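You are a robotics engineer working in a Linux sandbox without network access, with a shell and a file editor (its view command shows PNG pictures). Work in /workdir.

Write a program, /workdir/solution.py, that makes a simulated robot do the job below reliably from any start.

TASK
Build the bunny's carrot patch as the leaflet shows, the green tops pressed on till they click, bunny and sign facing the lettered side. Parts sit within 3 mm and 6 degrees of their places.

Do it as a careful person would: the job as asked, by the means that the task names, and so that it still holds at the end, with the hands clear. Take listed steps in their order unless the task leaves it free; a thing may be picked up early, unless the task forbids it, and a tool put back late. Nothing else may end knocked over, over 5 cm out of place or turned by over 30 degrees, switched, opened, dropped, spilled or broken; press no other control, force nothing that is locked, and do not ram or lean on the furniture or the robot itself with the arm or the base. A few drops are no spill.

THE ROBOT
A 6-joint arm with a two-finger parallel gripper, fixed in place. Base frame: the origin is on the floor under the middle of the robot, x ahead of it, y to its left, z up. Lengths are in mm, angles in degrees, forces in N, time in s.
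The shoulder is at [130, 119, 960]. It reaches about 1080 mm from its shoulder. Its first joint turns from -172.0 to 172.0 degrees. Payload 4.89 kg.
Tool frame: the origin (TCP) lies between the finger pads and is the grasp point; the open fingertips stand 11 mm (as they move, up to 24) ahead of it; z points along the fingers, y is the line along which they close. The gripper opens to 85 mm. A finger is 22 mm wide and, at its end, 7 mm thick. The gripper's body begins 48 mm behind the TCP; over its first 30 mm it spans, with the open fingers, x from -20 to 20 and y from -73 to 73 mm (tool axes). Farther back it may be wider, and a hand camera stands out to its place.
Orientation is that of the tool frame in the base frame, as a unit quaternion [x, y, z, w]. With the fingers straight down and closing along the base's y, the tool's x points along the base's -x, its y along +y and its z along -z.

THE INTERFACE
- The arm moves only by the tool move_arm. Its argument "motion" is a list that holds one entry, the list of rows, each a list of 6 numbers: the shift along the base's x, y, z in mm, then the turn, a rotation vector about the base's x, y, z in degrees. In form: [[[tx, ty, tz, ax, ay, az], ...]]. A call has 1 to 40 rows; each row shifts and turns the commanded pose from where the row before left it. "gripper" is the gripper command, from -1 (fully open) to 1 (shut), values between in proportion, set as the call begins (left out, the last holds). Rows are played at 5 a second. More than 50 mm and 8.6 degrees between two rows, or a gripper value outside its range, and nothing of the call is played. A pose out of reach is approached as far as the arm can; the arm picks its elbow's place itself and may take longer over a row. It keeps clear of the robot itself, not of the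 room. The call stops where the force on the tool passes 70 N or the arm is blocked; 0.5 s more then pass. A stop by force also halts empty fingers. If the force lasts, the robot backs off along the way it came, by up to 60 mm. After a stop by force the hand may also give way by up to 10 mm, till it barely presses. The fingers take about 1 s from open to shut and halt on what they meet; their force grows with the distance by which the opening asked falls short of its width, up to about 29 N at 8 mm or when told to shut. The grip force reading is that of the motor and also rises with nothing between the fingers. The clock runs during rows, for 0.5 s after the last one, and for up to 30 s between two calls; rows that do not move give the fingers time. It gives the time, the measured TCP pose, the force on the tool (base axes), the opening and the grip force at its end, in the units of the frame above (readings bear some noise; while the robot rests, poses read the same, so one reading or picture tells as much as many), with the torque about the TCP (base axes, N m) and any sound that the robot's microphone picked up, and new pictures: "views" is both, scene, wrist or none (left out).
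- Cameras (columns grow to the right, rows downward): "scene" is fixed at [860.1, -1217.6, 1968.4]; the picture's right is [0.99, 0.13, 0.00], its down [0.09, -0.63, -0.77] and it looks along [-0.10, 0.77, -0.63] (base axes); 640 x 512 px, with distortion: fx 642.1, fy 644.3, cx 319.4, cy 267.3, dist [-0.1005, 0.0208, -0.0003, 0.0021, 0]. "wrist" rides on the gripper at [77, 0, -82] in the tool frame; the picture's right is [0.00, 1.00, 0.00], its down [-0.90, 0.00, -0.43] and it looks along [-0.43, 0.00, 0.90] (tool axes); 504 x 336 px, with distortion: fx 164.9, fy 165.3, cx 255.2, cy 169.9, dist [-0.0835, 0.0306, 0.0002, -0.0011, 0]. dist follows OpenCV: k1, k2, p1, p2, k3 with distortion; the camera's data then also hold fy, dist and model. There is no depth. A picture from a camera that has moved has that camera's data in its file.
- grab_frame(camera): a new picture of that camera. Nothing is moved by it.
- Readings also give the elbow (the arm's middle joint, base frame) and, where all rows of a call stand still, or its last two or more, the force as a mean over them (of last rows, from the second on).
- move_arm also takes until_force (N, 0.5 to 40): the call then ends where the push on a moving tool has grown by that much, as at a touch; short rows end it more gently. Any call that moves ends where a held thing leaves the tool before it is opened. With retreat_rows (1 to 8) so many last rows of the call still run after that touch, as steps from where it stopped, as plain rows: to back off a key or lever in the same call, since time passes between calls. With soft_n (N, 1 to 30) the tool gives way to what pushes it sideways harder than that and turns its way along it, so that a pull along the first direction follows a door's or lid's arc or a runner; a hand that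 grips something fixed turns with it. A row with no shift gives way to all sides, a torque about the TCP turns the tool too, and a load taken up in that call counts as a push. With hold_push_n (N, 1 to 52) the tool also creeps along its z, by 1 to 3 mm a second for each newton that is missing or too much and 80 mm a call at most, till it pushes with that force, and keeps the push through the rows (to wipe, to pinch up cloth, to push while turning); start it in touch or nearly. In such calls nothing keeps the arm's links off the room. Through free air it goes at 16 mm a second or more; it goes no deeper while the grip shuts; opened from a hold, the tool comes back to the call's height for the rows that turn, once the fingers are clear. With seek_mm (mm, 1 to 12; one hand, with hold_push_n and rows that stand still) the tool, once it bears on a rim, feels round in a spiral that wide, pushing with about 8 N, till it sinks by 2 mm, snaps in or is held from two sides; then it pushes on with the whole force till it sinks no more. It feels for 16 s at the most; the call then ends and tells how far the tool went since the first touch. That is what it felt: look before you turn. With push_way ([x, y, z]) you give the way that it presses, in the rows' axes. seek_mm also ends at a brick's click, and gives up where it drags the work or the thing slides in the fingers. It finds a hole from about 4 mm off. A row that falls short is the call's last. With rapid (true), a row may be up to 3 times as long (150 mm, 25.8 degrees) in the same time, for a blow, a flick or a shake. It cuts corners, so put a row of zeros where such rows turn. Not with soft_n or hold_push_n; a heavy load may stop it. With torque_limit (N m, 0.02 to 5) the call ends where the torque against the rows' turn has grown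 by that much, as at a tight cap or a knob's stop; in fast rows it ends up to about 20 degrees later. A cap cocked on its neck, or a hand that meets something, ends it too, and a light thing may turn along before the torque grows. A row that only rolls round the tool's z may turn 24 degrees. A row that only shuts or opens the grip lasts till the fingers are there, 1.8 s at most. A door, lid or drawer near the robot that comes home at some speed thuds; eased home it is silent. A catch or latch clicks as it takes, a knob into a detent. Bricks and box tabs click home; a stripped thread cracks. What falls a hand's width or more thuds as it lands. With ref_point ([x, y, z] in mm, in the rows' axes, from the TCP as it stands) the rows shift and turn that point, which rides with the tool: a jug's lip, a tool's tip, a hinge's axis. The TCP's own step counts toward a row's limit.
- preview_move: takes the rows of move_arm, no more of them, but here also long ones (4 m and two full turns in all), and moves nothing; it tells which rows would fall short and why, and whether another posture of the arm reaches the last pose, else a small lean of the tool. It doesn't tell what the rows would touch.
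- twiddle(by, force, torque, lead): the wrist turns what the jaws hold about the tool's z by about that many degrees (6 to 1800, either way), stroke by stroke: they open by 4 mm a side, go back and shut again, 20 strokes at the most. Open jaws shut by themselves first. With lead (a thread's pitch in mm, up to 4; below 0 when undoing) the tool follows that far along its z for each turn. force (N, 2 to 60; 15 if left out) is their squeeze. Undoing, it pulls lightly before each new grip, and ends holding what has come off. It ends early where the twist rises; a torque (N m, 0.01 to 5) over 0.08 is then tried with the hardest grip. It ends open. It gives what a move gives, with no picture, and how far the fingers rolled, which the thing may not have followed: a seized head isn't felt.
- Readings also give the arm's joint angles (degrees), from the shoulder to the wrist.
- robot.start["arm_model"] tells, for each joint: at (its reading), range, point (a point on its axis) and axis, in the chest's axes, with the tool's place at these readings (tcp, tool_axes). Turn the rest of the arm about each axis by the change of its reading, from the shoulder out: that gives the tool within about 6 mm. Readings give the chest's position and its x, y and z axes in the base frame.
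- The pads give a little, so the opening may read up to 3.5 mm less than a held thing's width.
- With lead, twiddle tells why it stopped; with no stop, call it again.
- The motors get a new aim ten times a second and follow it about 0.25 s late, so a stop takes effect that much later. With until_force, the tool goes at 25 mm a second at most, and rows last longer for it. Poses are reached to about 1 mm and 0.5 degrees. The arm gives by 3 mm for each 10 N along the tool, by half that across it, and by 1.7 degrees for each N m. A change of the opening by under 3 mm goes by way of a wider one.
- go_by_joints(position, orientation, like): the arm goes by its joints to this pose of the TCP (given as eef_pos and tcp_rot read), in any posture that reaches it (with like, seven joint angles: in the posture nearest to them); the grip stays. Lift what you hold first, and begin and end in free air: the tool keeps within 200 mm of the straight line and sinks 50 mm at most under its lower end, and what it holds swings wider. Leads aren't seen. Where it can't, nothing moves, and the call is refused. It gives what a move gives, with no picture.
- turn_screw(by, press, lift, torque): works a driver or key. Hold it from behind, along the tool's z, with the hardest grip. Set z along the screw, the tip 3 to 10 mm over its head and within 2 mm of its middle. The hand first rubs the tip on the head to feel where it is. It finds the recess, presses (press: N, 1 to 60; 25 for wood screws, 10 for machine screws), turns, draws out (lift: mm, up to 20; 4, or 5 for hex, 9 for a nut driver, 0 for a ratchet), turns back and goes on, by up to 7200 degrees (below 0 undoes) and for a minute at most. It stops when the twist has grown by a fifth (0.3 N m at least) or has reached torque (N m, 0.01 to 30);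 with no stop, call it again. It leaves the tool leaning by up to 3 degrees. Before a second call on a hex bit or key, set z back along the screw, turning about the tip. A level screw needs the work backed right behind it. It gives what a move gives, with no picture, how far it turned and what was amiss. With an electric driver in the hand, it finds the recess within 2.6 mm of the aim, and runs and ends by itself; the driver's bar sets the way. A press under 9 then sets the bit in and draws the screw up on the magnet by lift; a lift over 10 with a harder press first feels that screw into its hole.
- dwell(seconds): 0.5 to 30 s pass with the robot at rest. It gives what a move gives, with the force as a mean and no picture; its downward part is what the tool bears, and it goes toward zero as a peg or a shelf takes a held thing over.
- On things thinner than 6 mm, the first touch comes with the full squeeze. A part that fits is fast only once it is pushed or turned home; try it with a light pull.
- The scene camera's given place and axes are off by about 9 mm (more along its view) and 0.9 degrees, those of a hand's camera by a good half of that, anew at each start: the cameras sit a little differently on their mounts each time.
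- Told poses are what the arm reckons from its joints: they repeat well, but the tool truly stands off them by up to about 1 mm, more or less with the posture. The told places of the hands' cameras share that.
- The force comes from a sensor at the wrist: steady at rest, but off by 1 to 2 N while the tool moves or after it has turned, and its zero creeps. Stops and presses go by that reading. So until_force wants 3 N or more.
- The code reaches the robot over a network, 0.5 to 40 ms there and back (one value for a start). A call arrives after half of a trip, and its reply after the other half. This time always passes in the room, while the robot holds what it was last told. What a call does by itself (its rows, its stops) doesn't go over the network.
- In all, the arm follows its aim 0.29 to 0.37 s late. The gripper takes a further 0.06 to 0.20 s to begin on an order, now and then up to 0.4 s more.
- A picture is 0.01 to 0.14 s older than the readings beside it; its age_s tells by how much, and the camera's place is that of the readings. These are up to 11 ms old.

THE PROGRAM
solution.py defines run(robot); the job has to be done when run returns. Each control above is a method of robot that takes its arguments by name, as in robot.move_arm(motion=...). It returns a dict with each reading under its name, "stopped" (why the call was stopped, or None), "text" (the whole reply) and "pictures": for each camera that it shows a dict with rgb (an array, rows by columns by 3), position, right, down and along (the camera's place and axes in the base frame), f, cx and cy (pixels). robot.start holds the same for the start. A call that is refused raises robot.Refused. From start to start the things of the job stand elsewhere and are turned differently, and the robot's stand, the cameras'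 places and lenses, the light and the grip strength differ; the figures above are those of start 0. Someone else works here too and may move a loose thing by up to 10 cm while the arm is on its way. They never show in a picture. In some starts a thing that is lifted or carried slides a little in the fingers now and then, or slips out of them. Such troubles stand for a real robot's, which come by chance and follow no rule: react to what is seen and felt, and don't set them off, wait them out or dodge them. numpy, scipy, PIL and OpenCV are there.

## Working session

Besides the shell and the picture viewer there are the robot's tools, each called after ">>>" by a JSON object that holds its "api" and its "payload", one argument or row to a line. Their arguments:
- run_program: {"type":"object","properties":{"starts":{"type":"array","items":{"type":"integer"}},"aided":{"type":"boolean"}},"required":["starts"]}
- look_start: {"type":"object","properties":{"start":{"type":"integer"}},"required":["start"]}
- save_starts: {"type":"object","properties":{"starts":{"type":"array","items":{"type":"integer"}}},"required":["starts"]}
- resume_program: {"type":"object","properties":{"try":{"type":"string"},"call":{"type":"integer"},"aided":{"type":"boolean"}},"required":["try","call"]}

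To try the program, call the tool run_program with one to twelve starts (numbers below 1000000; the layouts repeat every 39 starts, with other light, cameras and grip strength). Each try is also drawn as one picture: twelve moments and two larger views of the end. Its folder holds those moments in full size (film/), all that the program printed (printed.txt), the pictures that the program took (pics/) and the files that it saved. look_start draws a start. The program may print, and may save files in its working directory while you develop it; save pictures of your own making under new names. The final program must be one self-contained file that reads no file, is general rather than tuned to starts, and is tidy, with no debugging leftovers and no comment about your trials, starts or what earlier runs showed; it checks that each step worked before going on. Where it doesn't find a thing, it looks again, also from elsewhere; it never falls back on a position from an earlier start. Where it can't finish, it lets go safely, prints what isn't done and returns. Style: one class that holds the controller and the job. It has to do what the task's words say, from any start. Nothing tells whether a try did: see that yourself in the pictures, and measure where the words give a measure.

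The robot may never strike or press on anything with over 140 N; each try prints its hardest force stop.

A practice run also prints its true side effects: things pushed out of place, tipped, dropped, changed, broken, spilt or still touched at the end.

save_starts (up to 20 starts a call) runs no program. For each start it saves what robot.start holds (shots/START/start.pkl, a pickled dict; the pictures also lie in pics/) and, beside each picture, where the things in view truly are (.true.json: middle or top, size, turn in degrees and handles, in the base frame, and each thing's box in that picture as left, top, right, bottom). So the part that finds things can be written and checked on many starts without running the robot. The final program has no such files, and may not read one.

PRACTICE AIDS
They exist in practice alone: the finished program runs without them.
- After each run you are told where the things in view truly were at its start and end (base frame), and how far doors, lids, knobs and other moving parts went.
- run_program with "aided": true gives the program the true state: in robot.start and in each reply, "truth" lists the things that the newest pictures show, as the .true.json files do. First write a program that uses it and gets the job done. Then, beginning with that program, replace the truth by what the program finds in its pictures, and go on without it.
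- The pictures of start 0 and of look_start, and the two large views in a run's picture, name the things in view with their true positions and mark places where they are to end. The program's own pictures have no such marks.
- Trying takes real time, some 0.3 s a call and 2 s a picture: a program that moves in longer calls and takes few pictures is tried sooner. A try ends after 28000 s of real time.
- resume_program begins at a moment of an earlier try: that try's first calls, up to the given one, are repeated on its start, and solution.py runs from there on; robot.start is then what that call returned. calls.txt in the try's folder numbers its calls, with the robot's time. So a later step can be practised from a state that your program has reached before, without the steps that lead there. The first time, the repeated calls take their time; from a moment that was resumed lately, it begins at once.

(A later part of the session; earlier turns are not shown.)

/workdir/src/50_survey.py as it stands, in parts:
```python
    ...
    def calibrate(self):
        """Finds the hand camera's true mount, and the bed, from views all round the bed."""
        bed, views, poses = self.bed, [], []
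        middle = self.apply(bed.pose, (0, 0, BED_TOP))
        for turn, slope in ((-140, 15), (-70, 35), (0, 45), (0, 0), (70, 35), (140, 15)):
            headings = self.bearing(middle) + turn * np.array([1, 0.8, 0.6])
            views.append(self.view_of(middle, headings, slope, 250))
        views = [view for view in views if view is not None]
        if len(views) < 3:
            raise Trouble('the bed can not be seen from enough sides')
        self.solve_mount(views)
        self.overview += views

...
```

```bash
cd /workdir && cat src/80_handle.py src/85_free.py src/90_job.py tmp/tails/final.py
```

```text
    # ------------------------------------------------------------------ taking and setting parts

    def way_down(self, goal):
        """The poses of the goal's column that lie below the tool, downwards."""
        poses = self.column(goal, self.load())
        return [step for step in poses[:0:-1][1::2] if step[2, 3] < self.command[2, 3] - 5] + poses[:1]

    def take(self, thing, grasp):
        """Grips the part. Should a lying one slip out, the same hold is shunned the next time."""
        self.travel(self.column(thing.pose @ grasp.tool, None, DRAW_BACK)[-1])
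        self.set_width(grasp.opening)
        view = self.look()
        self.track([view], thing)
        self.watch(view)
        goal = thing.pose @ grasp.tool
        self.failed_poses.append(goal)
        self.go(self.column(goal, None, DRAW_BACK)[:4:-1][1::2] + [self.drawn_back(goal)])
        self.track([self.look()], thing)
        goal = thing.pose @ grasp.tool
        self.follow([self.drawn_back(goal), goal], 5, until_force=6)
        miss = self.untwist(np.linalg.inv(self.tool()) @ goal)
        if np.linalg.norm(miss[:3]) < 3:
            self.set_width(0)
        if abs(self.reply['width'] - grasp.width) > grasp.slack or np.linalg.norm(miss[:3]) >= 3:
            self.back_off(grasp.opening)
            raise Missing(thing)
        if self.tilt_of(thing.pose) < 45:
            self.failed_poses.pop()
        miss = self.untwist(np.linalg.inv(self.tool()) @ goal)
        thing.seats, thing.grasp = [self.as_seat(thing)], grasp
        thing.in_hand = self.twist(miss[:3] * (1, 0, 1), miss[3:] * (0, 1, 0)) @ grasp.in_hand
        self.held, thing.holder = thing, None
        self.note_held(self.look())

    def back_off(self, width):
        """Opens the fingers so wide and draws them back."""
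        self.set_width(width)
        self.follow([self.drawn_back(self.command)], 10)

    def aim(self, seat, place, rise=0.0):
        """The tool pose that has the held part so far above its place."""
        return self.pose(z=rise) @ self.seat_pose(seat, place) @ np.linalg.inv(self.held.in_hand)

    def sight(self, seat):
        """Looks at the seat and at the held part. Gives the picture, and whether the part has moved in the fingers."""
        view = self.look()
        moved = self.track_held(view)
        if seat.holder is not None:
            self.track([view], seat.holder)
        return view, moved

    def hover(self, seat, place):
        """Brings the held part just above a place on the seat that the hand can reach, and gives that place."""
        thing, height = self.held, 0 if place is None else 2
        for _ in range(8):
            if place is not None:
                alike = Record(**{**vars(seat), 'places': [other for other in seat.places if other.pose is place.pose]})
                place, cost = self.best_place(thing, thing.in_hand, thing.grasp, alike)
            if place is None or cost >= MOST_COST:
                (place, cost), height = self.best_place(thing, thing.in_hand, thing.grasp, seat), 0
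            if cost >= MOST_COST or height == 3:
                return place if cost < MOST_COST else None
            if height == 0:
                self.travel(self.column(self.aim(seat, place), self.load())[-1])
            elif height == 1 and self.follow(self.way_down(self.aim(seat, place, seat.depth + 18)), until_force=8):
                height = 0
                continue
            view, moved = self.sight(seat)
            if height == 0:
                self.watch(view)
            height = 3 if height else int(not moved)
        return None

    def lower(self, seat, place, offset):
        """Lowers the held part till it touches. Gives whether it did, and the height then left above its place."""
        def down(*stages):
            poses, last = [], self.command[2, 3] - self.aim(seat, place)[2, 3]
            for rise, step in stages:
                rise = max(rise, place.short or rise)
                if rise < last - 0.1:
                    heights = np.linspace(last, rise, int(np.ceil((last - rise) / step)) + 1)[1:]
                    poses += [self.pose(*offset) @ self.aim(seat, place, height) for height in heights]
                    last = rise
            return self.follow(poses, until_force=4) is not None

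        entering, rest = (seat.depth - 7, 1.8), ((5, 4), (-12, 1.8))
        touched = down(entering, *rest) if seat.depth < 30 else down(entering) or down(*rest)
        return touched, self.tool()[2, 3] - self.aim(seat, place)[2, 3]

    def set_down(self, seat):
        """Carries the held part to the seat, lowers it till it stands there, and lets go. Tells whether it did."""
        thing, place = self.held, None
        snaps = thing.kind == 'top' and seat.holder is not None
        for offset in OFFSETS:
            place = self.hover(seat, place)
            if place is None:
                return False
            chosen = self.new_seat(seat.holder, [place.pose], seat.depth)
            thing.seats = thing.seats[:1] + [chosen] * (not snaps)
            offset = (self.upright(self.command) @ np.r_[offset, 0])[:2] * (2 if thing.kind == 'carrot' else 1)
            self.go([self.pose(*offset) @ self.aim(seat, place, seat.depth + 5)])
            self.clicked = False
            touched, height = self.lower(seat, place, offset)
            if snaps:
                home = self.clicked or (height < seat.depth - 4 and self.press_on())
            else:
                home = height < place.short + 3 if place.short else touched and height < SEATED
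            if home:
                self.release(chosen)
                return True
            self.go([self.pose(z=seat.depth + 18 - height) @ self.command], 10)
        self.failed_poses.append(self.aim(seat, place))
        return False

    def press_on(self):
        """Presses the held top on till it clicks, and tells whether it has."""
        for force in (8, 14, 24):
            if not self.clicked:
                self.follow([self.pose(z=-12) @ self.command], 1, until_force=force)
        return self.clicked

    def release(self, seat):
        thing = self.held
        thing.pose, thing.holder, thing.depth = self.seat_pose(seat, seat.places[0]), seat.holder, seat.depth
        self.held = thing.in_hand = None
        self.back_off(thing.grasp.width + LEAVING_PLAY)

    def check_seated(self, views, thing):
        """Checks that the part is seen in its seat. A top that has clicked on is one piece with its carrot."""
        if thing.kind == 'top':
            thing = thing.holder
        seat = self.as_seat(thing)
        self.track(views, thing)
        self.shift(thing, self.seat_pose(seat, seat.places[0]))

    def in_seat(self, thing, seat):
        return thing.holder is seat.holder and any(self.apart(thing, thing.pose, self.seat_pose(seat, place)) < 4
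                                                   for place in seat.places)

    # ------------------------------------------------------------------ freeing a part that lies awkwardly

    def pinches(self, thing, count=40000):
        """Random grasps, as deep as the ground allows, whose pads meet the part on two opposite sides."""
        edges, grasps = self.shapes[thing.kind].edges, []
        points, heights = self.apply(thing.pose, edges[::len(edges) // 500 + 1, :3]), self.relief(thing)
        angles = self.random.uniform((0, -24, -62), (360, 24, 62), (count, 3))
        turns = Rotation.from_euler('ZXY', angles, degrees=True).as_matrix() @ DOWN[:3, :3]
        for turn, anchor, depth in zip(turns, self.random.choice(points, count), self.random.uniform(4, 30, count)):
            x, y, z = ((points - anchor) @ turn).T
            near = (np.abs(x) < 11) & (z < depth)
            tips = anchor + self.grid((-11, 11), (y[near].min() - 11, y[near].max() + 11), (depth,)) @ turn.T
            ground = self.table + self.sample(heights, self.map_cells(tips), cv2.INTER_NEAREST)
            depth -= max(0.0, np.max(ground + 0.5 - tips[:, 2])) / -turn[2, 2]
            between, beside = (np.abs(x) < 11) & (z < depth - 1.5), (np.abs(x) < 15) & (z < depth + 2.5)
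            if between.sum() < 4 or z[np.abs(x) < 24].min() < depth - 50:
                continue
            low, high = y[between].min(), y[between].max()
            first, second = (np.c_[x, z][between & (np.abs(y - end) < 0.6)] for end in (low, high))
            askew = np.linalg.norm(first[:, None] - second, axis=2).min() / max(high - low, 1)
            swell = max(low - y[beside].min(), y[beside].max() - high)
            if 5 < high - low < 70 and askew < 0.35 and swell < 1.2:
                tool = np.eye(4)
                tool[:3] = np.c_[turn, anchor + turn @ (0, (low + high) / 2, depth - self.finger_tip(high - low))]
                bite = depth - max(first[:, 1].min(), second[:, 1].min())
                cost = 40 * askew + 5 * swell + 3 * max(0.0, 6 - bite) + np.linalg.norm(anchor - points.mean(0)) / 10
                grasps.append(self.new_grasp(np.linalg.inv(thing.pose) @ tool, high - low, cost, least_gap=-0.5,
                                             play=7, slack=3 + (high - low) / 4))
        return sorted(grasps, key=lambda entry: entry.cost)

    def neighbours(self, thing):
        """The loose parts close round this one, the nearest first."""
        points = self.points_of(thing)
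        gaps = {self.gaps(points, 0, [other]).min(): other for other in self.strays(thing)}
        return [gaps[gap] for gap in sorted(gaps) if gap < 70]

    def underside(self):
        """Points of the held part and of the hand, opened, that may come down on the table."""
        return np.vstack([self.points_of(self.held, self.command @ self.held.in_hand),
                          self.apply(self.command, self.hand_spheres(self.held.grasp.opening)[:, :3]) - (0, 0, 3)])

    def put_down(self):
        """Lowers the held part, tilted as it is, till it touches, and lets go."""
        thing, goal = self.held, self.pose(z=self.table - self.underside()[:, 2].min()) @ self.command
        if not self.follow(self.way_down(self.pose(z=25) @ goal), until_force=6):
            self.follow([self.pose(z=-3) @ goal], 3, until_force=4)
        thing.lost = True
        self.release(self.new_seat(None, [self.command @ thing.in_hand]))

    def lay_down(self):
        """Puts the held part down on a free spot of the table."""
        thing, options = self.held, []
        centre = (self.command @ thing.in_hand @ self.middle(thing))[:2, 3]
        at_origin = self.pose(*-centre, -self.underside()[:, 2].min()) @ self.command
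        for spot in self.free_spots(thing, 4):
            for goal in self.turns(spot, 30) @ at_origin:
                way = self.column(goal, self.load()) + self.column(goal, None, DRAW_BACK)
                if all(self.reachable(step) for step in way):
                    gap = self.clearance([self.pose(z=8) @ step for step in way], thing.grasp.opening)
                    roll = abs(self.joints_for(goal)[0][5])
                    options.append((min(gap, 10) + 30 * self.has_room(thing, goal @ thing.in_hand) - roll / 200, goal))
        if options:
            self.travel(self.column(max(options, key=lambda entry: entry[0])[1], self.load())[-1])
        self.put_down()

    def slides(self, thing, pinches):
        """Shifts that take a lying part, past what stands round it, to where it is easier to take; the best first."""
        edges, heights, before = self.shapes[thing.kind].edges, self.relief(thing), thing.pose
        points = self.apply(before, edges[::len(edges) // 200 + 1, :3])
        room = 2 * cv2.distanceTransform((heights == 0).astype(np.uint8), cv2.DIST_L2, 3) - \
            2 * cv2.distanceTransform((heights > 0).astype(np.uint8), cv2.DIST_L2, 3)
        walls = self.table + cv2.erode(heights, np.ones((4, 4), np.uint8))
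        shifts = self.lathe([(length, 0) for length in (25, 50, 75, 105, 140)], 24)
        ends = shifts + np.r_[points.mean(0)[:2], self.table]
        costs = np.linalg.norm(shifts, axis=1) / 25 + 15 * ~self.bare(thing, ends) + \
            np.maximum(np.linalg.norm((ends - SHOULDER)[:, :2], axis=1) - 850, 0) / 10
        for k, shift in enumerate(shifts):
            way = points + np.linspace(0, 1, 15)[1:, None, None] * shift
            blocked = (self.sample(walls, self.map_cells(way), cv2.INTER_NEAREST) > way[..., 2] + 4) | \
                (self.gaps(way.reshape(-1, 3), 0, [self.leaflet]).reshape(14, -1) < 0)
            costs[k] += 12 * blocked.any(1).sum() - min(self.sample(room, self.map_cells(way[-1])).min(), 28) / 2
        likely = np.argsort(costs)[:50]
        for k in likely:
            thing.pose = self.pose(*shifts[k]) @ before
            costs[k] += self.plan(thing, None, pinches[::2])[1]
        thing.pose = before
        return shifts[likely[np.argsort(costs[likely])[:12]]]

    def plan_drag(self, thing, shifts):
        """A tool pose with the shut fingertips on the part, and a shift along which the hand stays clear."""
        shape, others = self.shapes[thing.kind], self.others(thing)
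        points = self.points_of(thing)
        along = np.diag(shape.high - shape.low)[np.argmax(shape.high - shape.low)]
        for shift, part in itertools.product(shifts, (0, 0.25, -0.25)):
            anchor = self.apply(thing.pose @ self.middle(thing), part * along)
            near = np.linalg.norm(points[:, :2] - anchor[:2], axis=1)
            anchor[2] = points[near < near.min() + 7, 2].max()
            for lean in (0, 15, -15, 30, -30, 45, -45):
                options = []
                for turned in self.turns(self.pose(*anchor), 15):
                    tool = turned @ self.twist(turn=(0, lean, 0)) @ DOWN @ \
                        self.pose(np.sign(lean) * 11, 0, -self.finger_tip(0))
                    way = [self.pose(*step) @ tool for step in np.linspace((0, 0, -1), shift + (0, 0, -1), 8)]
                    if self.reachable(way[0]) and self.reachable(way[-1]):
                        way += self.column(way[0]) + self.column(way[-1])
                        if all(self.reachable(step) for step in way):
                            options.append((self.clearance(way, 0, None, others), tool))
                gap, tool = max(options, key=lambda entry: entry[0], default=(0, None))
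                if gap > 3:
                    return tool, shift
        raise Trouble(f'the fingers can not get at the {thing.kind}')

    def drag(self, thing, shifts):
        """Presses the shut fingertips on the part and slides it out."""
        tool, shift = self.plan_drag(thing, shifts)
        self.travel(self.column(tool)[-1])
        self.set_width(0)
        self.watch(self.look())
        thing.lost = True
        if not self.follow(self.way_down(self.pose(z=15) @ tool), until_force=6):
            self.follow([self.pose(z=-8) @ tool], 2, until_force=4)
            count = int(np.linalg.norm(shift) / 6) + 1
            self.play([np.zeros(6)] * 3 + [np.r_[shift / count, 0, 0, 0]] * count, hold_push_n=5, push_way=[0, 0, -1])
            thing.pose = self.pose(*(self.tool() - tool)[:2, 3]) @ thing.pose
        self.go([self.pose(z=30) @ self.command], 10)

    def dislodge(self, thing):
        """Helps a part that no usual grasp can take: pinches it any way, clears the ground round it, or drags it."""
        pinches = self.pinches(thing)
        grasp = self.plan(thing, None, pinches)[0]
        if grasp is not None:
            self.take(thing, grasp)
            self.lay_down()
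        elif not any(self.rest(other, []) for other in self.neighbours(thing)):
            if thing.holder is not None:
                raise Trouble(f'the fingers can not get at the {thing.kind}')
            self.drag(thing, self.slides(thing, pinches))

    # ------------------------------------------------------------------ the job

    def carry(self, thing, seat):
        """Takes the part, unless it is held, and sets it on the seat. Tells whether that could be done."""
        if self.held is None:
            grasp = self.plan(thing, seat)[0]
            if grasp is None:
                return False
            self.take(thing, grasp)
        return self.set_down(seat)

    def rest(self, thing, goals):
        """Sets the part down where it is easier to take. Tells whether that could be done."""
        if any(self.carry(thing, rest) for rest in self.rests(thing, goals)):
            thing.lost, expected = True, thing.pose
            if self.examine([], thing, [expected]) and self.apart(thing, expected, thing.pose) < 12:
                thing.lost = False
            else:
                thing.pose = expected
        elif self.held is not None:
            self.lay_down()
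        else:
            return False
        return True

    def strays(self, thing):
        """The other parts that stand or lie free."""
        return [other for other in self.unplaced() if other.holder is None and other is not thing]

    def blockers(self, thing, seat):
        """The loose parts without which this one could go straight to its seat."""
        for other in self.strays(thing):
            self.things.remove(other)
            free = self.plan(thing, seat)[0] is not None
            self.things.append(other)
            if free:
                yield other

    def advance(self, thing, seat):
        """Brings the part to its seat, or else does the next best thing to help it there."""
        if self.held is None and not thing.front_known:
            self.find_front(thing)
        if thing.front_known and self.carry(thing, seat):
            self.check_seated([self.look()], thing)
        elif not self.rest(thing, [seat]):
            blocker = next(self.blockers(thing, seat), None) if thing.front_known else None
            if blocker is None or not self.rest(blocker, []):
                self.dislodge(thing if blocker is None or self.tilt_of(thing.pose) > 45 else blocker)

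    def handiest(self, kind, seat):
        """Of the loose parts of a kind, one that has fallen on the bed, or else the one that is easiest to bring."""
        def bother(part):
            if self.gaps(self.points_of(part) - (0, 0, 8), 0, [self.bed]).min() < -4:
                return -1.0
            cost = self.plan(part, seat)[1]
            return cost if cost < MOST_COST else cost + self.plan(part, None)[1]

        parts = [part for part in self.unplaced() if part.kind == kind]
        if not parts:
            raise Trouble(f'no {kind} is left')
        return min(parts, key=bother) if len(parts) > 1 else parts[0]

    def unplaced(self):
        """The parts that are not built in."""
        return [thing for thing in self.things if thing.kind in SYMMETRY and self.base_of(thing) is not self.bed]

    def install(self, kind, seat):
        """Does one step of the leaflet, with the part that is easiest to bring there."""
        self.excused, self.failed_poses, troubles = [], [], []
        for _ in range(MOST_MOVES):
            try:
                if self.held is not None and self.held.kind != kind:
                    self.lay_down()
                for lost in [other for other in self.things if other.lost]:
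                    self.find_again(lost)
                if any(thing.kind == kind and self.in_seat(thing, seat) for thing in self.things):
                    return
                self.advance(self.held or self.handiest(kind, seat), seat)
            except Missing as trouble:
                trouble.thing.lost = True
            except Trouble as trouble:
                troubles.append(trouble)
                if len(troubles) > 2:
                    raise
        raise Trouble(f'the {kind} could not be set in its place')

    def survey(self):
        self.find_bed_and_leaflet()
        self.calibrate()
        self.find_holders()
        self.find_loose_parts()

    def inspect(self):
        """Looks at the patch from all round, and tells whether each part is seen in its place."""
        views = self.views_round(self.apply(self.bed.pose, (0, 0, POST_TOP)), (-120, -40, 40, 120), 30)
        for thing in self.things:
            try:
                if thing.kind in SYMMETRY:
                    self.check_seated(views, thing)
            except Missing as trouble:
                trouble.thing.lost = True
        return not any(thing.lost for thing in self.things)

    def build(self):
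        """Does the leaflet's steps, and goes through them again if the last look shows a part out of its place."""
        self.survey()
        for _ in range(3):
            for kind, seat in self.steps():
                self.install(kind, seat)
            if self.inspect():
                return
        raise Trouble('not all parts are seen in their places')

    def withdraw(self):
        """Leaves the hand empty and well above everything."""
        for let_go in (self.lay_down, self.put_down):
            with contextlib.suppress(Trouble):
                if self.held is not None:
                    let_go()
        with contextlib.suppress(Trouble):
            way_up = self.column(self.command)
            self.follow(way_up[1:] + [self.within_reach(self.pose(z=60) @ way_up[-1])])

    def work(self):
        try:
            self.build()
            print('The carrot patch is built.')
        except Exception as trouble:
            left = [thing.kind for thing in self.things if thing.lost or thing in self.unplaced()]
            print(f'Not done: {trouble}.', 'Not in place: ' + ', '.join(left) + '.' if left else 'Nothing is built.')
        self.withdraw()


def run(robot):
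    CarrotPatch(robot).work()
```

```bash
cd /workdir && head -3 src/20_shapes.py | cat -A | cut -c1-80; sed -i '1i\\' src/20_shapes.py && tmp/mk.sh && awk 'length>120' solution.py | wc -l; python3 -m pyflakes solution.py 2>&1 | head; grep -n -B2 '# -----' solution.py | head -60; rm -rf tmp/src_027; cp -r src tmp/src_027; df -h /workdir | tail -1; free -m; du -sh runs
```

```text
    # ------------------------------------------------------------------ the kit
$
    def build_shapes(self):$
2145 solution.py
0
python3.13: No module named pyflakes
111-        self.mount = self.told_mount.copy()
112-
113:    # ------------------------------------------------------------------ poses and solids
--
237-        return result
238-
239:    # ------------------------------------------------------------------ the kit and the hand
--
365-
366-
367:    # ------------------------------------------------------------------ pictures
--
610-        return Record(support=met / amount, amount=amount)
611-
612:    # ------------------------------------------------------------------ finding things by their colours
--
711-        return sorted(found, key=lambda entry: -entry[0])
712-
713:    # ------------------------------------------------------------------ the arm
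--
871-        return best
872-
873:    # ------------------------------------------------------------------ moving
--
955-        return self.make_view(self.robot.grab_frame(camera='wrist'))
956-
957:    # ------------------------------------------------------------------ the survey
--
1147-                self.search(thing)
1148-
1149:    # ------------------------------------------------------------------ choosing a grasp and a place
--
1329-        return stances
1330-
1331:    # ------------------------------------------------------------------ keeping track of things
--
1515-        thing.front_known = abs(vote) > 0.2
1516-
1517:    # ------------------------------------------------------------------ finding what fell or was moved
--
1732-            self.excused.append(thing)
1733-
1734:    # ------------------------------------------------------------------ taking and setting parts
--
1871-                                                   for place in seat.places)
1872-
1873:    # ------------------------------------------------------------------ freeing a part that lies awkwardly
--
2009-            self.drag(thing, self.slides(thing, pinches))
2010-
2011:    # ------------------------------------------------------------------ the job
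/dev/vda        252G   14G   68G  17% /
               total        used        free      shared  buff/cache   available
Mem:            3984         327        3714          13         134        3657
Swap:              0           0           0
12G	runs
```

```bash
cd /workdir && python3 - <<'E'
s=open('src/20_shapes.py').read().rstrip('\n')+'\n'
open('src/20_shapes.py','w').write(s)
E
tmp/mk.sh && sed -n 362,368p solution.py && python3 - <<'E'
import ast,re
src=open('/workdir/solution.py').read()
t=ast.parse(src)
names=set()
for n in ast.walk(t):
    if isinstance(n,ast.FunctionDef): names.add(n.name)
for n in t.body:
    if isinstance(n,ast.Assign):
        for x in ast.walk(n.targets[0]):
            if isinstance(x,ast.Name): names.add(x.id)
for n in sorted(names):
    if len(re.findall(r'\b'+n+r'\b',src))<2: print('unused',n)
# unused locals
for f in ast.walk(t):
    if isinstance(f,ast.FunctionDef):
        st={x.id for x in ast.walk(f) if isinstance(x,ast.Name) and isinstance(x.ctx,ast.Store)}
        ld={x.id for x in ast.walk(f) if isinstance(x,ast.Name) and isinstance(x.ctx,ast.Load)}
        args={a.arg for a in f.args.args}
        u=(st|args)-ld-{'_','self'}
        if u: print(f.name,u)
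E
```

```text
2144 solution.py
                    bodies.append([(x, side * u, z) for u, z in outline for x in (-half, half)])
            self.finger_cache[width] = [self.solid(np.array(body, float)) for body in bodies]
        return self.finger_cache[width]

    # ------------------------------------------------------------------ pictures

    def make_view(self, reply):
align {'tally'}
calibrate {'poses'}
examine {'views'}
```

```bash
cd /workdir && sed -i 's/bed, views, poses = self.bed, \[\], \[\]/bed, views = self.bed, []/' src/50_survey.py && tmp/mk.sh && rm -rf tmp/src_027; cp -r src tmp/src_027
```

```text
2144 solution.py
```

>>> {"api": "run_program", "payload": {
  "starts": [211,212,213,214,216,217,218,219,220,221,222,223]
}}

```text
start 211: the program ran to its end; ended at 544 s after 248 calls; force stops 0; side effects: none; picture: runs/027_start211/film.png
truly, at the start (base frame, mm): garden bed middle [551.0, -332.0, 783.0], turned -93.0 degrees; short picket fence middle [447.0, 36.0, 772.0], turned -87.0 degrees; short picket fence middle [496.0, 39.0, 772.0], turned -87.0 degrees; long picket fence middle [546.0, 42.0, 772.0], turned -87.0 degrees; long picket fence middle [596.0, 45.0, 772.0], turned -87.0 degrees; wooden carrot middle [658.0, -166.0, 781.0], turned 161.0 degrees; wooden carrot middle [411.0, -370.0, 781.0], turned -84.0 degrees; wooden carrot middle [702.0, -475.0, 781.0], turned -158.0 degrees; wooden bunny middle [691.0, -385.0, 805.0], turned -164.0 degrees; carrot sign middle [598.0, -578.0, 811.0], turned -104.0 degrees; carrot top middle [466.0, -529.0, 787.0], turned -104.0 degrees; carrot top middle [451.0, -589.0, 787.0], turned -104.0 degrees; carrot top middle [436.0, -649.0, 787.0], turned -104.0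 degrees; fence holder middle [521.0, 41.0, 750.0], turned -87.0 degrees
truly, at the end (base frame, mm): garden bed middle [551.0, -332.0, 783.0], turned -93.0 degrees; short picket fence middle [557.0, -233.0, 796.0], turned -3.0 degrees; short picket fence middle [547.0, -432.0, 796.0], turned -3.0 degrees; long picket fence middle [618.0, -336.0, 796.0], turned -93.0 degrees; long picket fence middle [485.0, -329.0, 796.0], turned -93.0 degrees; wooden carrot middle [524.0, -380.0, 789.0], turned 53.0 degrees; wooden carrot middle [528.0, -331.0, 789.0], turned -161.0 degrees; wooden carrot middle [529.0, -281.0, 789.0], turned -116.0 degrees; wooden bunny middle [576.0, -376.0, 813.0], turned -93.0 degrees; carrot sign middle [579.0, -292.0, 813.0], turned -93.0 degrees; carrot top middle [524.0, -381.0, 845.0], turned -76.0 degrees; carrot top middle [529.0, -282.0, 845.0], turned -92.0 degrees; carrot top middle [528.0, -331.0, 845.0], turned -58.0 degrees; leaflet middle [835.0, -295.0, 873.0], turned -90.0 degrees; parts holder middle [519.0, -605.0, 756.0], turned -104.0 degrees
The carrot patch is built.

start 212: the program ran to its end; ended at 606 s after 286 calls; force stops 0; side effects: none; picture: runs/027_start212/film.png
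truly, at the start (base frame, mm): garden bed middle [406.0, -412.0, 783.0], turned 98.0 degrees; short picket fence middle [429.0, -149.0, 772.0], turned -84.0 degrees; short picket fence middle [478.0, -144.0, 772.0], turned -84.0 degrees; long picket fence middle [528.0, -138.0, 772.0], turned -84.0 degrees; long picket fence middle [578.0, -133.0, 772.0], turned -84.0 degrees; wooden carrot middle [308.0, -602.0, 781.0], turned -122.0 degrees; wooden carrot middle [434.0, -864.0, 781.0], turned -152.0 degrees; wooden carrot middle [679.0, -708.0, 781.0], turned -97.0 degrees; wooden bunny middle [506.0, -577.0, 805.0], turned -151.0 degrees; carrot sign middle [531.0, -680.0, 811.0], turned -90.0 degrees; carrot top middle [391.0, -664.0, 787.0], turned -90.0 degrees; carrot top middle [391.0, -726.0, 787.0], turned -90.0 degrees; carrot top middle [391.0, -788.0, 787.0], turned -90.0 degrees
truly, at the end (base frame, mm): garden bed middle [406.0, -412.0, 783.0], turned 98.0 degrees; short picket fence middle [420.0, -512.0, 796.0], turned 8.0 degrees; short picket fence middle [392.0, -314.0, 796.0], turned 8.0 degrees; long picket fence middle [341.0, -422.0, 796.0], turned -82.0 degrees; long picket fence middle [472.0, -403.0, 796.0], turned -82.0 degrees; wooden carrot middle [437.0, -459.0, 789.0], turned -39.0 degrees; wooden carrot middle [431.0, -408.0, 789.0], turned 143.0 degrees; wooden carrot middle [423.0, -358.0, 789.0], turned 136.0 degrees; wooden bunny middle [375.0, -375.0, 813.0], turned 98.0 degrees; carrot sign middle [387.0, -457.0, 813.0], turned 98.0 degrees; carrot top middle [438.0, -460.0, 845.0], turned -45.0 degrees; carrot top middle [430.0, -407.0, 845.0], turned 134.0 degrees; carrot top middle [422.0, -359.0, 845.0], turned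 -154.0 degrees; leaflet middle [735.0, -445.0, 873.0], turned -90.0 degrees; parts holder middle [461.0, -725.0, 756.0], turned -90.0 degrees; fence holder middle [503.0, -141.0, 750.0], turned -84.0 degrees
The carrot patch is built.

start 213: the program ran to its end; ended at 533 s after 248 calls; force stops 0; side effects: none; picture: runs/027_start213/film.png
truly, at the start (base frame, mm): garden bed middle [505.0, -306.0, 783.0], turned -87.0 degrees; short picket fence middle [392.0, 25.0, 772.0], turned -119.0 degrees; short picket fence middle [435.0, 1.0, 772.0], turned -119.0 degrees; long picket fence middle [479.0, -24.0, 772.0], turned -119.0 degrees; long picket fence middle [523.0, -48.0, 772.0], turned -119.0 degrees; wooden carrot middle [628.0, -191.0, 781.0], turned -61.0 degrees; wooden carrot middle [634.0, -530.0, 781.0], turned -161.0 degrees; wooden carrot middle [563.0, -733.0, 781.0], turned 148.0 degrees; wooden bunny middle [376.0, -367.0, 805.0], turned 67.0 degrees; carrot sign middle [546.0, -526.0, 811.0], turned -91.0 degrees; carrot top middle [406.0, -508.0, 787.0], turned -91.0 degrees; carrot top middle [405.0, -570.0, 787.0], turned -91.0 degrees; carrot top middle [404.0, -632.0, 787.0], turned -91.0 degrees; parts holder middle [475.0, -570.0, 756.0], turned -91.0 degrees
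truly, at the end (base frame, mm): garden bed middle [505.0, -306.0, 783.0], turned -87.0 degrees; short picket fence middle [499.0, -206.0, 796.0], turned -176.0 degrees; short picket fence middle [510.0, -406.0, 796.0], turned -176.0 degrees; long picket fence middle [571.0, -303.0, 796.0], turned 93.0 degrees; long picket fence middle [439.0, -310.0, 796.0], turned 94.0 degrees; wooden carrot middle [477.0, -258.0, 789.0], turned -27.0 degrees; wooden carrot middle [480.0, -308.0, 789.0], turned 143.0 degrees; wooden carrot middle [484.0, -357.0, 789.0], turned -103.0 degrees; wooden bunny middle [534.0, -346.0, 813.0], turned -86.0 degrees; carrot sign middle [528.0, -262.0, 813.0], turned -87.0 degrees; carrot top middle [483.0, -357.0, 845.0], turned -158.0 degrees; carrot top middle [481.0, -309.0, 845.0], turned -51.0 degrees; carrot top middle [478.0, -259.0, 845.0], turned -50.0 degrees; leaflet middle [785.0, -295.0, 873.0], turned -90.0 degrees; parts holder middle [475.0, -570.0, 756.0], turned -91.0 degrees
The carrot patch is built.

start 214: the program ran to its end; ended at 534 s after 252 calls; force stops 0; side effects: none; picture: runs/027_start214/film.png
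truly, at the start (base frame, mm): garden bed middle [511.0, -340.0, 783.0], turned 75.0 degrees; short picket fence middle [327.0, -70.0, 772.0], turned -81.0 degrees; short picket fence middle [376.0, -63.0, 772.0], turned -81.0 degrees; long picket fence middle [425.0, -55.0, 772.0], turned -81.0 degrees; long picket fence middle [475.0, -48.0, 772.0], turned -81.0 degrees; wooden carrot middle [384.0, -770.0, 781.0], turned -7.0 degrees; wooden carrot middle [596.0, -585.0, 781.0], turned 164.0 degrees; wooden carrot middle [499.0, -762.0, 781.0], turned -135.0 degrees; wooden bunny middle [308.0, -368.0, 805.0], turned 150.0 degrees; carrot sign middle [477.0, -560.0, 811.0], turned -86.0 degrees; carrot top middle [336.0, -554.0, 787.0], turned -86.0 degrees; carrot top middle [341.0, -616.0, 787.0], turned -86.0 degrees; carrot top middle [345.0, -678.0, 787.0], turned -86.0 degrees; leaflet middle [733.0, -354.0, 873.0], turned -91.0 degrees; parts holder middle [410.0, -610.0, 756.0], turned -86.0 degrees; fence holder middle [401.0, -59.0, 750.0], turned -81.0 degrees
truly, at the end (base frame, mm): garden bed middle [511.0, -340.0, 783.0], turned 75.0 degrees; short picket fence middle [537.0, -244.0, 796.0], turned -16.0 degrees; short picket fence middle [485.0, -436.0, 796.0], turned -15.0 degrees; long picket fence middle [448.0, -322.0, 796.0], turned -105.0 degrees; long picket fence middle [575.0, -358.0, 796.0], turned -105.0 degrees; wooden carrot middle [520.0, -395.0, 789.0], turned 52.0 degrees; wooden carrot middle [534.0, -346.0, 789.0], turned -72.0 degrees; wooden carrot middle [547.0, -298.0, 789.0], turned 150.0 degrees; wooden bunny middle [497.0, -293.0, 813.0], turned 75.0 degrees; carrot sign middle [474.0, -374.0, 813.0], turned 75.0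 degrees; carrot top middle [548.0, -299.0, 845.0], turned -51.0 degrees; carrot top middle [534.0, -347.0, 845.0], turned -69.0 degrees; carrot top middle [521.0, -396.0, 845.0], turned -68.0 degrees; leaflet middle [733.0, -354.0, 873.0], turned -91.0 degrees; parts holder middle [410.0, -610.0, 756.0], turned -86.0 degrees; fence holder middle [401.0, -59.0, 750.0], turned -81.0 degrees
The carrot patch is built.

start 216: the program ran to its end; ended at 486 s after 248 calls; force stops 0; side effects: none; picture: runs/027_start216/film.png
truly, at the start (base frame, mm): garden bed middle [594.0, -285.0, 783.0], turned 92.0 degrees; short picket fence middle [612.0, 7.0, 772.0], turned -66.0 degrees; short picket fence middle [658.0, 27.0, 772.0], turned -66.0 degrees; long picket fence middle [704.0, 48.0, 772.0], turned -66.0 degrees; long picket fence middle [750.0, 68.0, 772.0], turned -66.0 degrees; wooden carrot middle [532.0, -464.0, 781.0], turned -163.0 degrees; wooden carrot middle [903.0, -578.0, 781.0], turned 69.0 degrees; wooden carrot middle [816.0, -518.0, 781.0], turned 22.0 degrees; wooden bunny middle [733.0, -372.0, 805.0], turned 88.0 degrees; carrot sign middle [731.0, -530.0, 811.0], turned -90.0 degrees; carrot top middle [591.0, -514.0, 787.0], turned -90.0 degrees; carrot top middle [591.0, -576.0, 787.0], turned -90.0 degrees; carrot top middle [591.0, -638.0, 787.0], turned -90.0 degrees
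truly, at the end (base frame, mm): garden bed middle [594.0, -285.0, 783.0], turned 92.0 degrees; short picket fence middle [597.0, -385.0, 796.0], turned 2.0 degrees; short picket fence middle [590.0, -186.0, 796.0], turned 2.0 degrees; long picket fence middle [528.0, -288.0, 796.0], turned -88.0 degrees; long picket fence middle [659.0, -282.0, 796.0], turned -88.0 degrees; wooden carrot middle [619.0, -334.0, 789.0], turned -101.0 degrees; wooden carrot middle [615.0, -234.0, 789.0], turned -5.0 degrees; wooden carrot middle [617.0, -284.0, 789.0], turned -67.0 degrees; wooden bunny middle [566.0, -245.0, 813.0], turned 92.0 degrees; carrot sign middle [570.0, -328.0, 813.0], turned 92.0 degrees; carrot top middle [617.0, -284.0, 845.0], turned -51.0 degrees; carrot top middle [616.0, -234.0, 845.0], turned -33.0 degrees; carrot top middle [619.0, -335.0, 845.0], turned -53.0 degrees; parts holder middle [661.0, -575.0, 756.0], turned -90.0 degrees; leaflet middle [935.0, -257.0, 873.0], turned -90.0 degrees
The carrot patch is built.

start 217: the program ran to its end; ended at 512 s after 254 calls; force stops 0; side effects: none; picture: runs/027_start217/film.png
truly, at the start (base frame, mm): garden bed middle [452.0, -392.0, 783.0], turned -144.0 degrees; short picket fence middle [383.0, -96.0, 772.0], turned -80.0 degrees; short picket fence middle [432.0, -88.0, 772.0], turned -80.0 degrees; long picket fence middle [482.0, -79.0, 772.0], turned -80.0 degrees; long picket fence middle [531.0, -70.0, 772.0], turned -80.0 degrees; wooden carrot middle [409.0, -634.0, 781.0], turned -23.0 degrees; wooden carrot middle [668.0, -707.0, 781.0], turned 126.0 degrees; wooden carrot middle [532.0, -814.0, 781.0], turned -112.0 degrees; wooden bunny middle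 [625.0, -393.0, 805.0], turned 113.0 degrees; carrot sign middle [628.0, -620.0, 811.0], turned -94.0 degrees; carrot top middle [489.0, -595.0, 787.0], turned -94.0 degrees; carrot top middle [485.0, -657.0, 787.0], turned -94.0 degrees; carrot top middle [481.0, -718.0, 787.0], turned -94.0 degrees; leaflet middle [782.0, -379.0, 873.0], turned -90.0 degrees; fence holder middle [457.0, -83.0, 750.0], turned -80.0 degrees; parts holder middle [555.0, -660.0, 756.0], turned -94.0 degrees
truly, at the end (base frame, mm): garden bed middle [452.0, -392.0, 783.0], turned -144.0 degrees; short picket fence middle [533.0, -333.0, 796.0], turned -54.0 degrees; short picket fence middle [371.0, -450.0, 796.0], turned -54.0 degrees; long picket fence middle [491.0, -445.0, 796.0], turned -144.0 degrees; long picket fence middle [413.0, -339.0, 796.0], turned -144.0 degrees; wooden carrot middle [478.0, -342.0, 789.0], turned -2.0 degrees; wooden carrot middle [397.0, -402.0, 789.0], turned 177.0 degrees; wooden carrot middle [437.0, -372.0, 789.0], turned -50.0 degrees; wooden bunny middle [432.0, -437.0, 813.0], turned -144.0 degrees; carrot sign middle [501.0, -388.0, 813.0], turned -144.0 degrees; carrot top middle [398.0, -403.0, 845.0], turned -37.0 degrees; carrot top middle [437.0, -373.0, 845.0], turned -108.0 degrees; carrot top middle [478.0, -343.0, 845.0], turned -71.0 degrees; parts holder middle [555.0, -660.0, 756.0], turned -94.0 degrees; leaflet middle [782.0, -379.0, 873.0], turned -90.0 degrees
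The carrot patch is built.

start 218: the program ran to its end; ended at 808 s after 371 calls; force stops 0; side effects: none; picture: runs/027_start218/film.png
truly, at the start (base frame, mm): garden bed middle [561.0, -409.0, 783.0], turned -169.0 degrees; short picket fence middle [526.0, -182.0, 772.0], turned -74.0 degrees; short picket fence middle [574.0, -168.0, 772.0], turned -74.0 degrees; long picket fence middle [622.0, -154.0, 772.0], turned -74.0 degrees; long picket fence middle [670.0, -140.0, 772.0], turned -74.0 degrees; wooden carrot middle [715.0, -710.0, 781.0], turned 59.0 degrees; wooden carrot middle [414.0, -726.0, 781.0], turned -40.0 degrees; wooden carrot middle [485.0, -564.0, 781.0], turned -46.0 degrees; wooden bunny middle [740.0, -775.0, 747.0], turned -56.0 degrees; carrot sign middle [631.0, -680.0, 811.0], turned -90.0 degrees; carrot top middle [491.0, -664.0, 787.0], turned -90.0 degrees; carrot top middle [491.0, -726.0, 787.0], turned -90.0 degrees; carrot top middle [491.0, -788.0, 787.0], turned -90.0 degrees; fence holder middle [598.0, -161.0, 750.0], turned -74.0 degrees
truly, at the end (base frame, mm): garden bed middle [561.0, -409.0, 783.0], turned -169.0 degrees; short picket fence middle [659.0, -391.0, 796.0], turned -79.0 degrees; short picket fence middle [464.0, -429.0, 796.0], turned -79.0 degrees; long picket fence middle [574.0, -475.0, 796.0], turned 11.0 degrees; long picket fence middle [549.0, -345.0, 796.0], turned 11.0 degrees; wooden carrot middle [556.0, -385.0, 789.0], turned 69.0 degrees; wooden carrot middle [605.0, -376.0, 789.0], turned -44.0 degrees; wooden carrot middle [507.0, -395.0, 789.0], turned -20.0 degrees; wooden bunny middle [525.0, -443.0, 813.0], turned -169.0 degrees; carrot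 sign middle [608.0, -427.0, 813.0], turned -169.0 degrees; carrot top middle [507.0, -396.0, 845.0], turned -79.0 degrees; carrot top middle [605.0, -377.0, 845.0], turned -79.0 degrees; carrot top middle [556.0, -386.0, 845.0], turned -133.0 degrees; leaflet middle [836.0, -453.0, 873.0], turned -90.0 degrees; fence holder middle [598.0, -161.0, 750.0], turned -74.0 degrees; parts holder middle [559.0, -725.0, 756.0], turned -90.0 degrees
The carrot patch is built.

start 219: the program ran to its end; ended at 515 s after 248 calls; force stops 0; side effects: none; picture: runs/027_start219/film.png
truly, at the start (base frame, mm): garden bed middle [414.0, -395.0, 783.0], turned -90.0 degrees; short picket fence middle [430.0, -136.0, 772.0], turned -73.0 degrees; short picket fence middle [477.0, -121.0, 772.0], turned -73.0 degrees; long picket fence middle [525.0, -106.0, 772.0], turned -73.0 degrees; long picket fence middle [573.0, -91.0, 772.0], turned -73.0 degrees; wooden carrot middle [508.0, -919.0, 781.0], turned -86.0 degrees; wooden carrot middle [591.0, -595.0, 781.0], turned -125.0 degrees; wooden carrot middle [460.0, -586.0, 781.0], turned 132.0 degrees; wooden bunny middle [374.0, -570.0, 805.0], turned 88.0 degrees; carrot sign middle [581.0, -680.0, 811.0], turned -90.0 degrees; carrot top middle [441.0, -664.0, 787.0], turned -90.0 degrees; carrot top middle [441.0, -726.0, 787.0], turned -90.0 degrees; carrot top middle [441.0, -788.0, 787.0], turned -90.0 degrees; fence holder middle [501.0, -113.0, 750.0], turned -73.0 degrees; leaflet middle [785.0, -395.0, 873.0], turned -90.0 degrees
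truly, at the end (base frame, mm): garden bed middle [414.0, -395.0, 783.0], turned -90.0 degrees; short picket fence middle [414.0, -295.0, 796.0], turned 0.0 degrees; short picket fence middle [413.0, -495.0, 796.0], turned -1.0 degrees; long picket fence middle [480.0, -396.0, 796.0], turned -90.0 degrees; long picket fence middle [348.0, -395.0, 796.0], turned -90.0 degrees; wooden carrot middle [390.0, -444.0, 789.0], turned 34.0 degrees; wooden carrot middle [390.0, -345.0, 789.0], turned -65.0 degrees; wooden carrot middle [389.0, -395.0, 789.0], turned 57.0 degrees; wooden bunny middle [439.0, -437.0, 813.0], turned -90.0 degrees; carrot sign middle [440.0, -352.0, 813.0], turned -90.0 degrees; carrot top middle [389.0, -445.0, 845.0], turned -163.0 degrees; carrot top middle [390.0, -345.0, 845.0], turned -53.0 degrees; carrot top middle [390.0, -396.0, 845.0], turned -54.0 degrees; parts holder middle [511.0, -725.0, 756.0], turned -90.0 degrees; leaflet middle [785.0, -395.0, 873.0], turned -90.0 degrees; fence holder middle [501.0, -113.0, 750.0], turned -73.0 degrees
The carrot patch is built.

start 220: the program ran to its end; ended at 541 s after 251 calls; force stops 0; side effects: none; picture: runs/027_start220/film.png
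truly, at the start (base frame, mm): garden bed middle [495.0, -455.0, 783.0], turned -106.0 degrees; short picket fence middle [357.0, -97.0, 772.0], turned -111.0 degrees; short picket fence middle [404.0, -114.0, 772.0], turned -111.0 degrees; long picket fence middle [451.0, -132.0, 772.0], turned -111.0 degrees; long picket fence middle [497.0, -150.0, 772.0], turned -111.0 degrees; wooden carrot middle [314.0, -626.0, 781.0], turned 95.0 degrees; wooden carrot middle [291.0, -460.0, 781.0], turned -73.0 degrees; wooden carrot middle [376.0, -857.0, 781.0], turned -56.0 degrees; wooden bunny middle [695.0, -783.0, 805.0], turned 50.0 degrees; carrot sign middle [550.0, -661.0, 811.0], turned -91.0 degrees; carrot top middle [411.0, -642.0, 787.0], turned -91.0 degrees; carrot top middle [409.0, -704.0, 787.0], turned -91.0 degrees; carrot top middle [408.0, -766.0, 787.0], turned -91.0 degrees; fence holder middle [427.0, -123.0, 750.0], turned -111.0 degrees; leaflet middle [722.0, -443.0, 873.0], turned -91.0 degrees
truly, at the end (base frame, mm): garden bed middle [495.0, -455.0, 783.0], turned -106.0 degrees; short picket fence middle [468.0, -552.0, 796.0], turned -16.0 degrees; short picket fence middle [523.0, -359.0, 796.0], turned -16.0 degrees; long picket fence middle [558.0, -473.0, 796.0], turned -106.0 degrees; long picket fence middle [432.0, -437.0, 796.0], turned -106.0 degrees; wooden carrot middle [458.0, -497.0, 789.0], turned 19.0 degrees; wooden carrot middle [473.0, -449.0, 789.0], turned -149.0 degrees; wooden carrot middle [485.0, -400.0, 789.0], turned 3.0 degrees; wooden bunny middle [508.0, -502.0, 813.0], turned -106.0 degrees; carrot sign middle [532.0, -421.0, 813.0], turned -106.0 degrees; carrot top middle [484.0, -400.0, 845.0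], turned -178.0 degrees; carrot top middle [459.0, -498.0, 845.0], turned -53.0 degrees; carrot top middle [472.0, -449.0, 845.0], turned -178.0 degrees; leaflet middle [722.0, -443.0, 873.0], turned -91.0 degrees; parts holder middle [479.0, -704.0, 756.0], turned -91.0 degrees
The carrot patch is built.

start 221: the program ran to its end; ended at 543 s after 250 calls; force stops 0; side effects: none; picture: runs/027_start221/film.png
truly, at the start (base frame, mm): garden bed middle [473.0, -337.0, 783.0], turned 49.0 degrees; short picket fence middle [376.0, -36.0, 772.0], turned -82.0 degrees; short picket fence middle [426.0, -29.0, 772.0], turned -82.0 degrees; long picket fence middle [475.0, -22.0, 772.0], turned -82.0 degrees; long picket fence middle [525.0, -15.0, 772.0], turned -82.0 degrees; wooden carrot middle [417.0, -707.0, 781.0], turned 115.0 degrees; wooden carrot middle [298.0, -418.0, 781.0], turned 41.0 degrees; wooden carrot middle [601.0, -607.0, 781.0], turned 99.0 degrees; wooden bunny middle [649.0, -749.0, 805.0], turned 13.0 degrees; carrot sign middle [529.0, -556.0, 811.0], turned -90.0 degrees; carrot top middle [389.0, -539.0, 787.0], turned -90.0 degrees; carrot top middle [389.0, -601.0, 787.0], turned -90.0 degrees; carrot top middle [389.0, -663.0, 787.0], turned -90.0 degrees; parts holder middle [459.0, -600.0, 756.0], turned -90.0 degrees; leaflet middle [735.0, -345.0, 873.0], turned -90.0 degrees
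truly, at the end (base frame, mm): garden bed middle [473.0, -337.0, 783.0], turned 49.0 degrees; short picket fence middle [539.0, -263.0, 796.0], turned -41.0 degrees; short picket fence middle [406.0, -412.0, 796.0], turned -41.0 degrees; long picket fence middle [423.0, -293.0, 796.0], turned -132.0 degrees; long picket fence middle [522.0, -380.0, 796.0], turned 49.0 degrees; wooden carrot middle [524.0, -316.0, 789.0], turned -167.0 degrees; wooden carrot middle [457.0, -391.0, 789.0], turned 74.0 degrees; wooden carrot middle [491.0, -354.0, 789.0], turned -138.0 degrees; wooden bunny middle [482.0, -289.0, 813.0], turned 49.0 degrees; carrot sign middle [426.0, -352.0, 813.0], turned 48.0 degrees; carrot top middle [523.0, -315.0, 845.0], turned 157.0 degrees; carrot top middle [457.0, -392.0, 845.0], turned -77.0 degrees; carrot top middle [491.0, -353.0, 845.0], turned 84.0 degrees; leaflet middle [735.0, -345.0, 873.0], turned -90.0 degrees; parts holder middle [459.0, -600.0, 756.0], turned -90.0 degrees
The carrot patch is built.

start 222: the program ran to its end; ended at 501 s after 248 calls; force stops 0; side effects: none; picture: runs/027_start222/film.png
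truly, at the start (base frame, mm): garden bed middle [638.0, -270.0, 783.0], turned -100.0 degrees; short picket fence middle [536.0, 32.0, 772.0], turned -83.0 degrees; short picket fence middle [585.0, 38.0, 772.0], turned -83.0 degrees; long picket fence middle [635.0, 44.0, 772.0], turned -83.0 degrees; long picket fence middle [684.0, 50.0, 772.0], turned -83.0 degrees; wooden carrot middle [462.0, -241.0, 781.0], turned -147.0 degrees; wooden carrot middle [780.0, -637.0, 781.0], turned 50.0 degrees; wooden carrot middle [456.0, -638.0, 781.0], turned 53.0 degrees; wooden bunny middle [467.0, -468.0, 805.0], turned -157.0 degrees; carrot sign middle [703.0, -517.0, 811.0], turned -89.0 degrees; carrot top middle [563.0, -504.0, 787.0], turned -89.0 degrees; carrot top middle [564.0, -566.0, 787.0], turned -89.0 degrees; carrot top middle [566.0, -628.0, 787.0], turned -89.0 degrees; fence holder middle [610.0, 41.0, 750.0], turned -83.0 degrees; leaflet middle [854.0, -228.0, 873.0], turned -90.0 degrees
truly, at the end (base frame, mm): garden bed middle [638.0, -270.0, 783.0], turned -100.0 degrees; short picket fence middle [655.0, -172.0, 796.0], turned -10.0 degrees; short picket fence middle [619.0, -368.0, 796.0], turned -10.0 degrees; long picket fence middle [702.0, -283.0, 796.0], turned -100.0 degrees; long picket fence middle [573.0, -258.0, 796.0], turned -100.0 degrees; wooden carrot middle [622.0, -217.0, 789.0], turned -112.0 degrees; wooden carrot middle [613.0, -266.0, 789.0], turned 130.0 degrees; wooden carrot middle [604.0, -316.0, 789.0], turned 163.0 degrees; wooden bunny middle [656.0, -316.0, 813.0], turned -100.0 degrees; carrot sign middle [671.0, -233.0, 813.0], turned -100.0 degrees; carrot top middle [614.0, -267.0, 845.0], turned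 -64.0 degrees; carrot top middle [605.0, -316.0, 845.0], turned -46.0 degrees; carrot top middle [623.0, -218.0, 845.0], turned -46.0 degrees; leaflet middle [854.0, -228.0, 873.0], turned -90.0 degrees; parts holder middle [634.0, -564.0, 756.0], turned -89.0 degrees
The carrot patch is built.

start 223: the program ran to its end; ended at 529 s after 248 calls; force stops 0; side effects: none; picture: runs/027_start223/film.png
truly, at the start (base frame, mm): garden bed middle [423.0, -336.0, 783.0], turned 164.0 degrees; short picket fence middle [442.0, -40.0, 772.0], turned -87.0 degrees; short picket fence middle [492.0, -37.0, 772.0], turned -87.0 degrees; long picket fence middle [542.0, -35.0, 772.0], turned -87.0 degrees; long picket fence middle [592.0, -33.0, 772.0], turned -87.0 degrees; wooden carrot middle [563.0, -482.0, 781.0], turned 41.0 degrees; wooden carrot middle [342.0, -477.0, 781.0], turned 115.0 degrees; wooden carrot middle [402.0, -767.0, 781.0], turned 49.0 degrees; wooden bunny middle [662.0, -654.0, 805.0], turned -38.0 degrees; carrot sign middle [531.0, -580.0, 811.0], turned -90.0 degrees; carrot top middle [391.0, -564.0, 787.0], turned -90.0 degrees; carrot top middle [391.0, -626.0, 787.0], turned -90.0 degrees; carrot top middle [391.0, -688.0, 787.0], turned -90.0 degrees; fence holder middle [517.0, -36.0, 750.0], turned -87.0 degrees
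truly, at the end (base frame, mm): garden bed middle [423.0, -336.0, 783.0], turned 164.0 degrees; short picket fence middle [519.0, -363.0, 796.0], turned -105.0 degrees; short picket fence middle [326.0, -309.0, 796.0], turned -106.0 degrees; long picket fence middle [404.0, -400.0, 796.0], turned -16.0 degrees; long picket fence middle [441.0, -273.0, 796.0], turned -16.0 degrees; wooden carrot middle [380.0, -299.0, 789.0], turned 55.0 degrees; wooden carrot middle [430.0, -312.0, 789.0], turned 100.0 degrees; wooden carrot middle [477.0, -327.0, 789.0], turned 18.0 degrees; wooden bunny middle [375.0, -350.0, 813.0], turned 164.0 degrees; carrot sign middle [457.0, -372.0, 813.0], turned 164.0 degrees; carrot top middle [430.0, -313.0, 845.0], turned -105.0 degrees; carrot top middle [381.0, -300.0, 845.0], turned -87.0 degrees; carrot top middle [478.0, -327.0, 845.0], turned 20.0 degrees; leaflet middle [733.0, -339.0, 873.0], turned -90.0 degrees; parts holder middle [461.0, -625.0, 756.0], turned -90.0 degrees
The carrot patch is built.
```

```bash
cd /workdir; ls runs/027_start212; cat runs/027_start212/printed.txt | head; tail -3 runs/027_start212/calls.txt | cut -c1-300; cmp solution.py <(cat src/*.py tmp/tails/final.py) && echo same
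```

```text
calls.txt
film
film.png
pics
printed.txt
solution.py
The carrot patch is built.
284 598.7 s move_arm
285 598.8 s grab_frame
286 606.0 s move_arm
same
```

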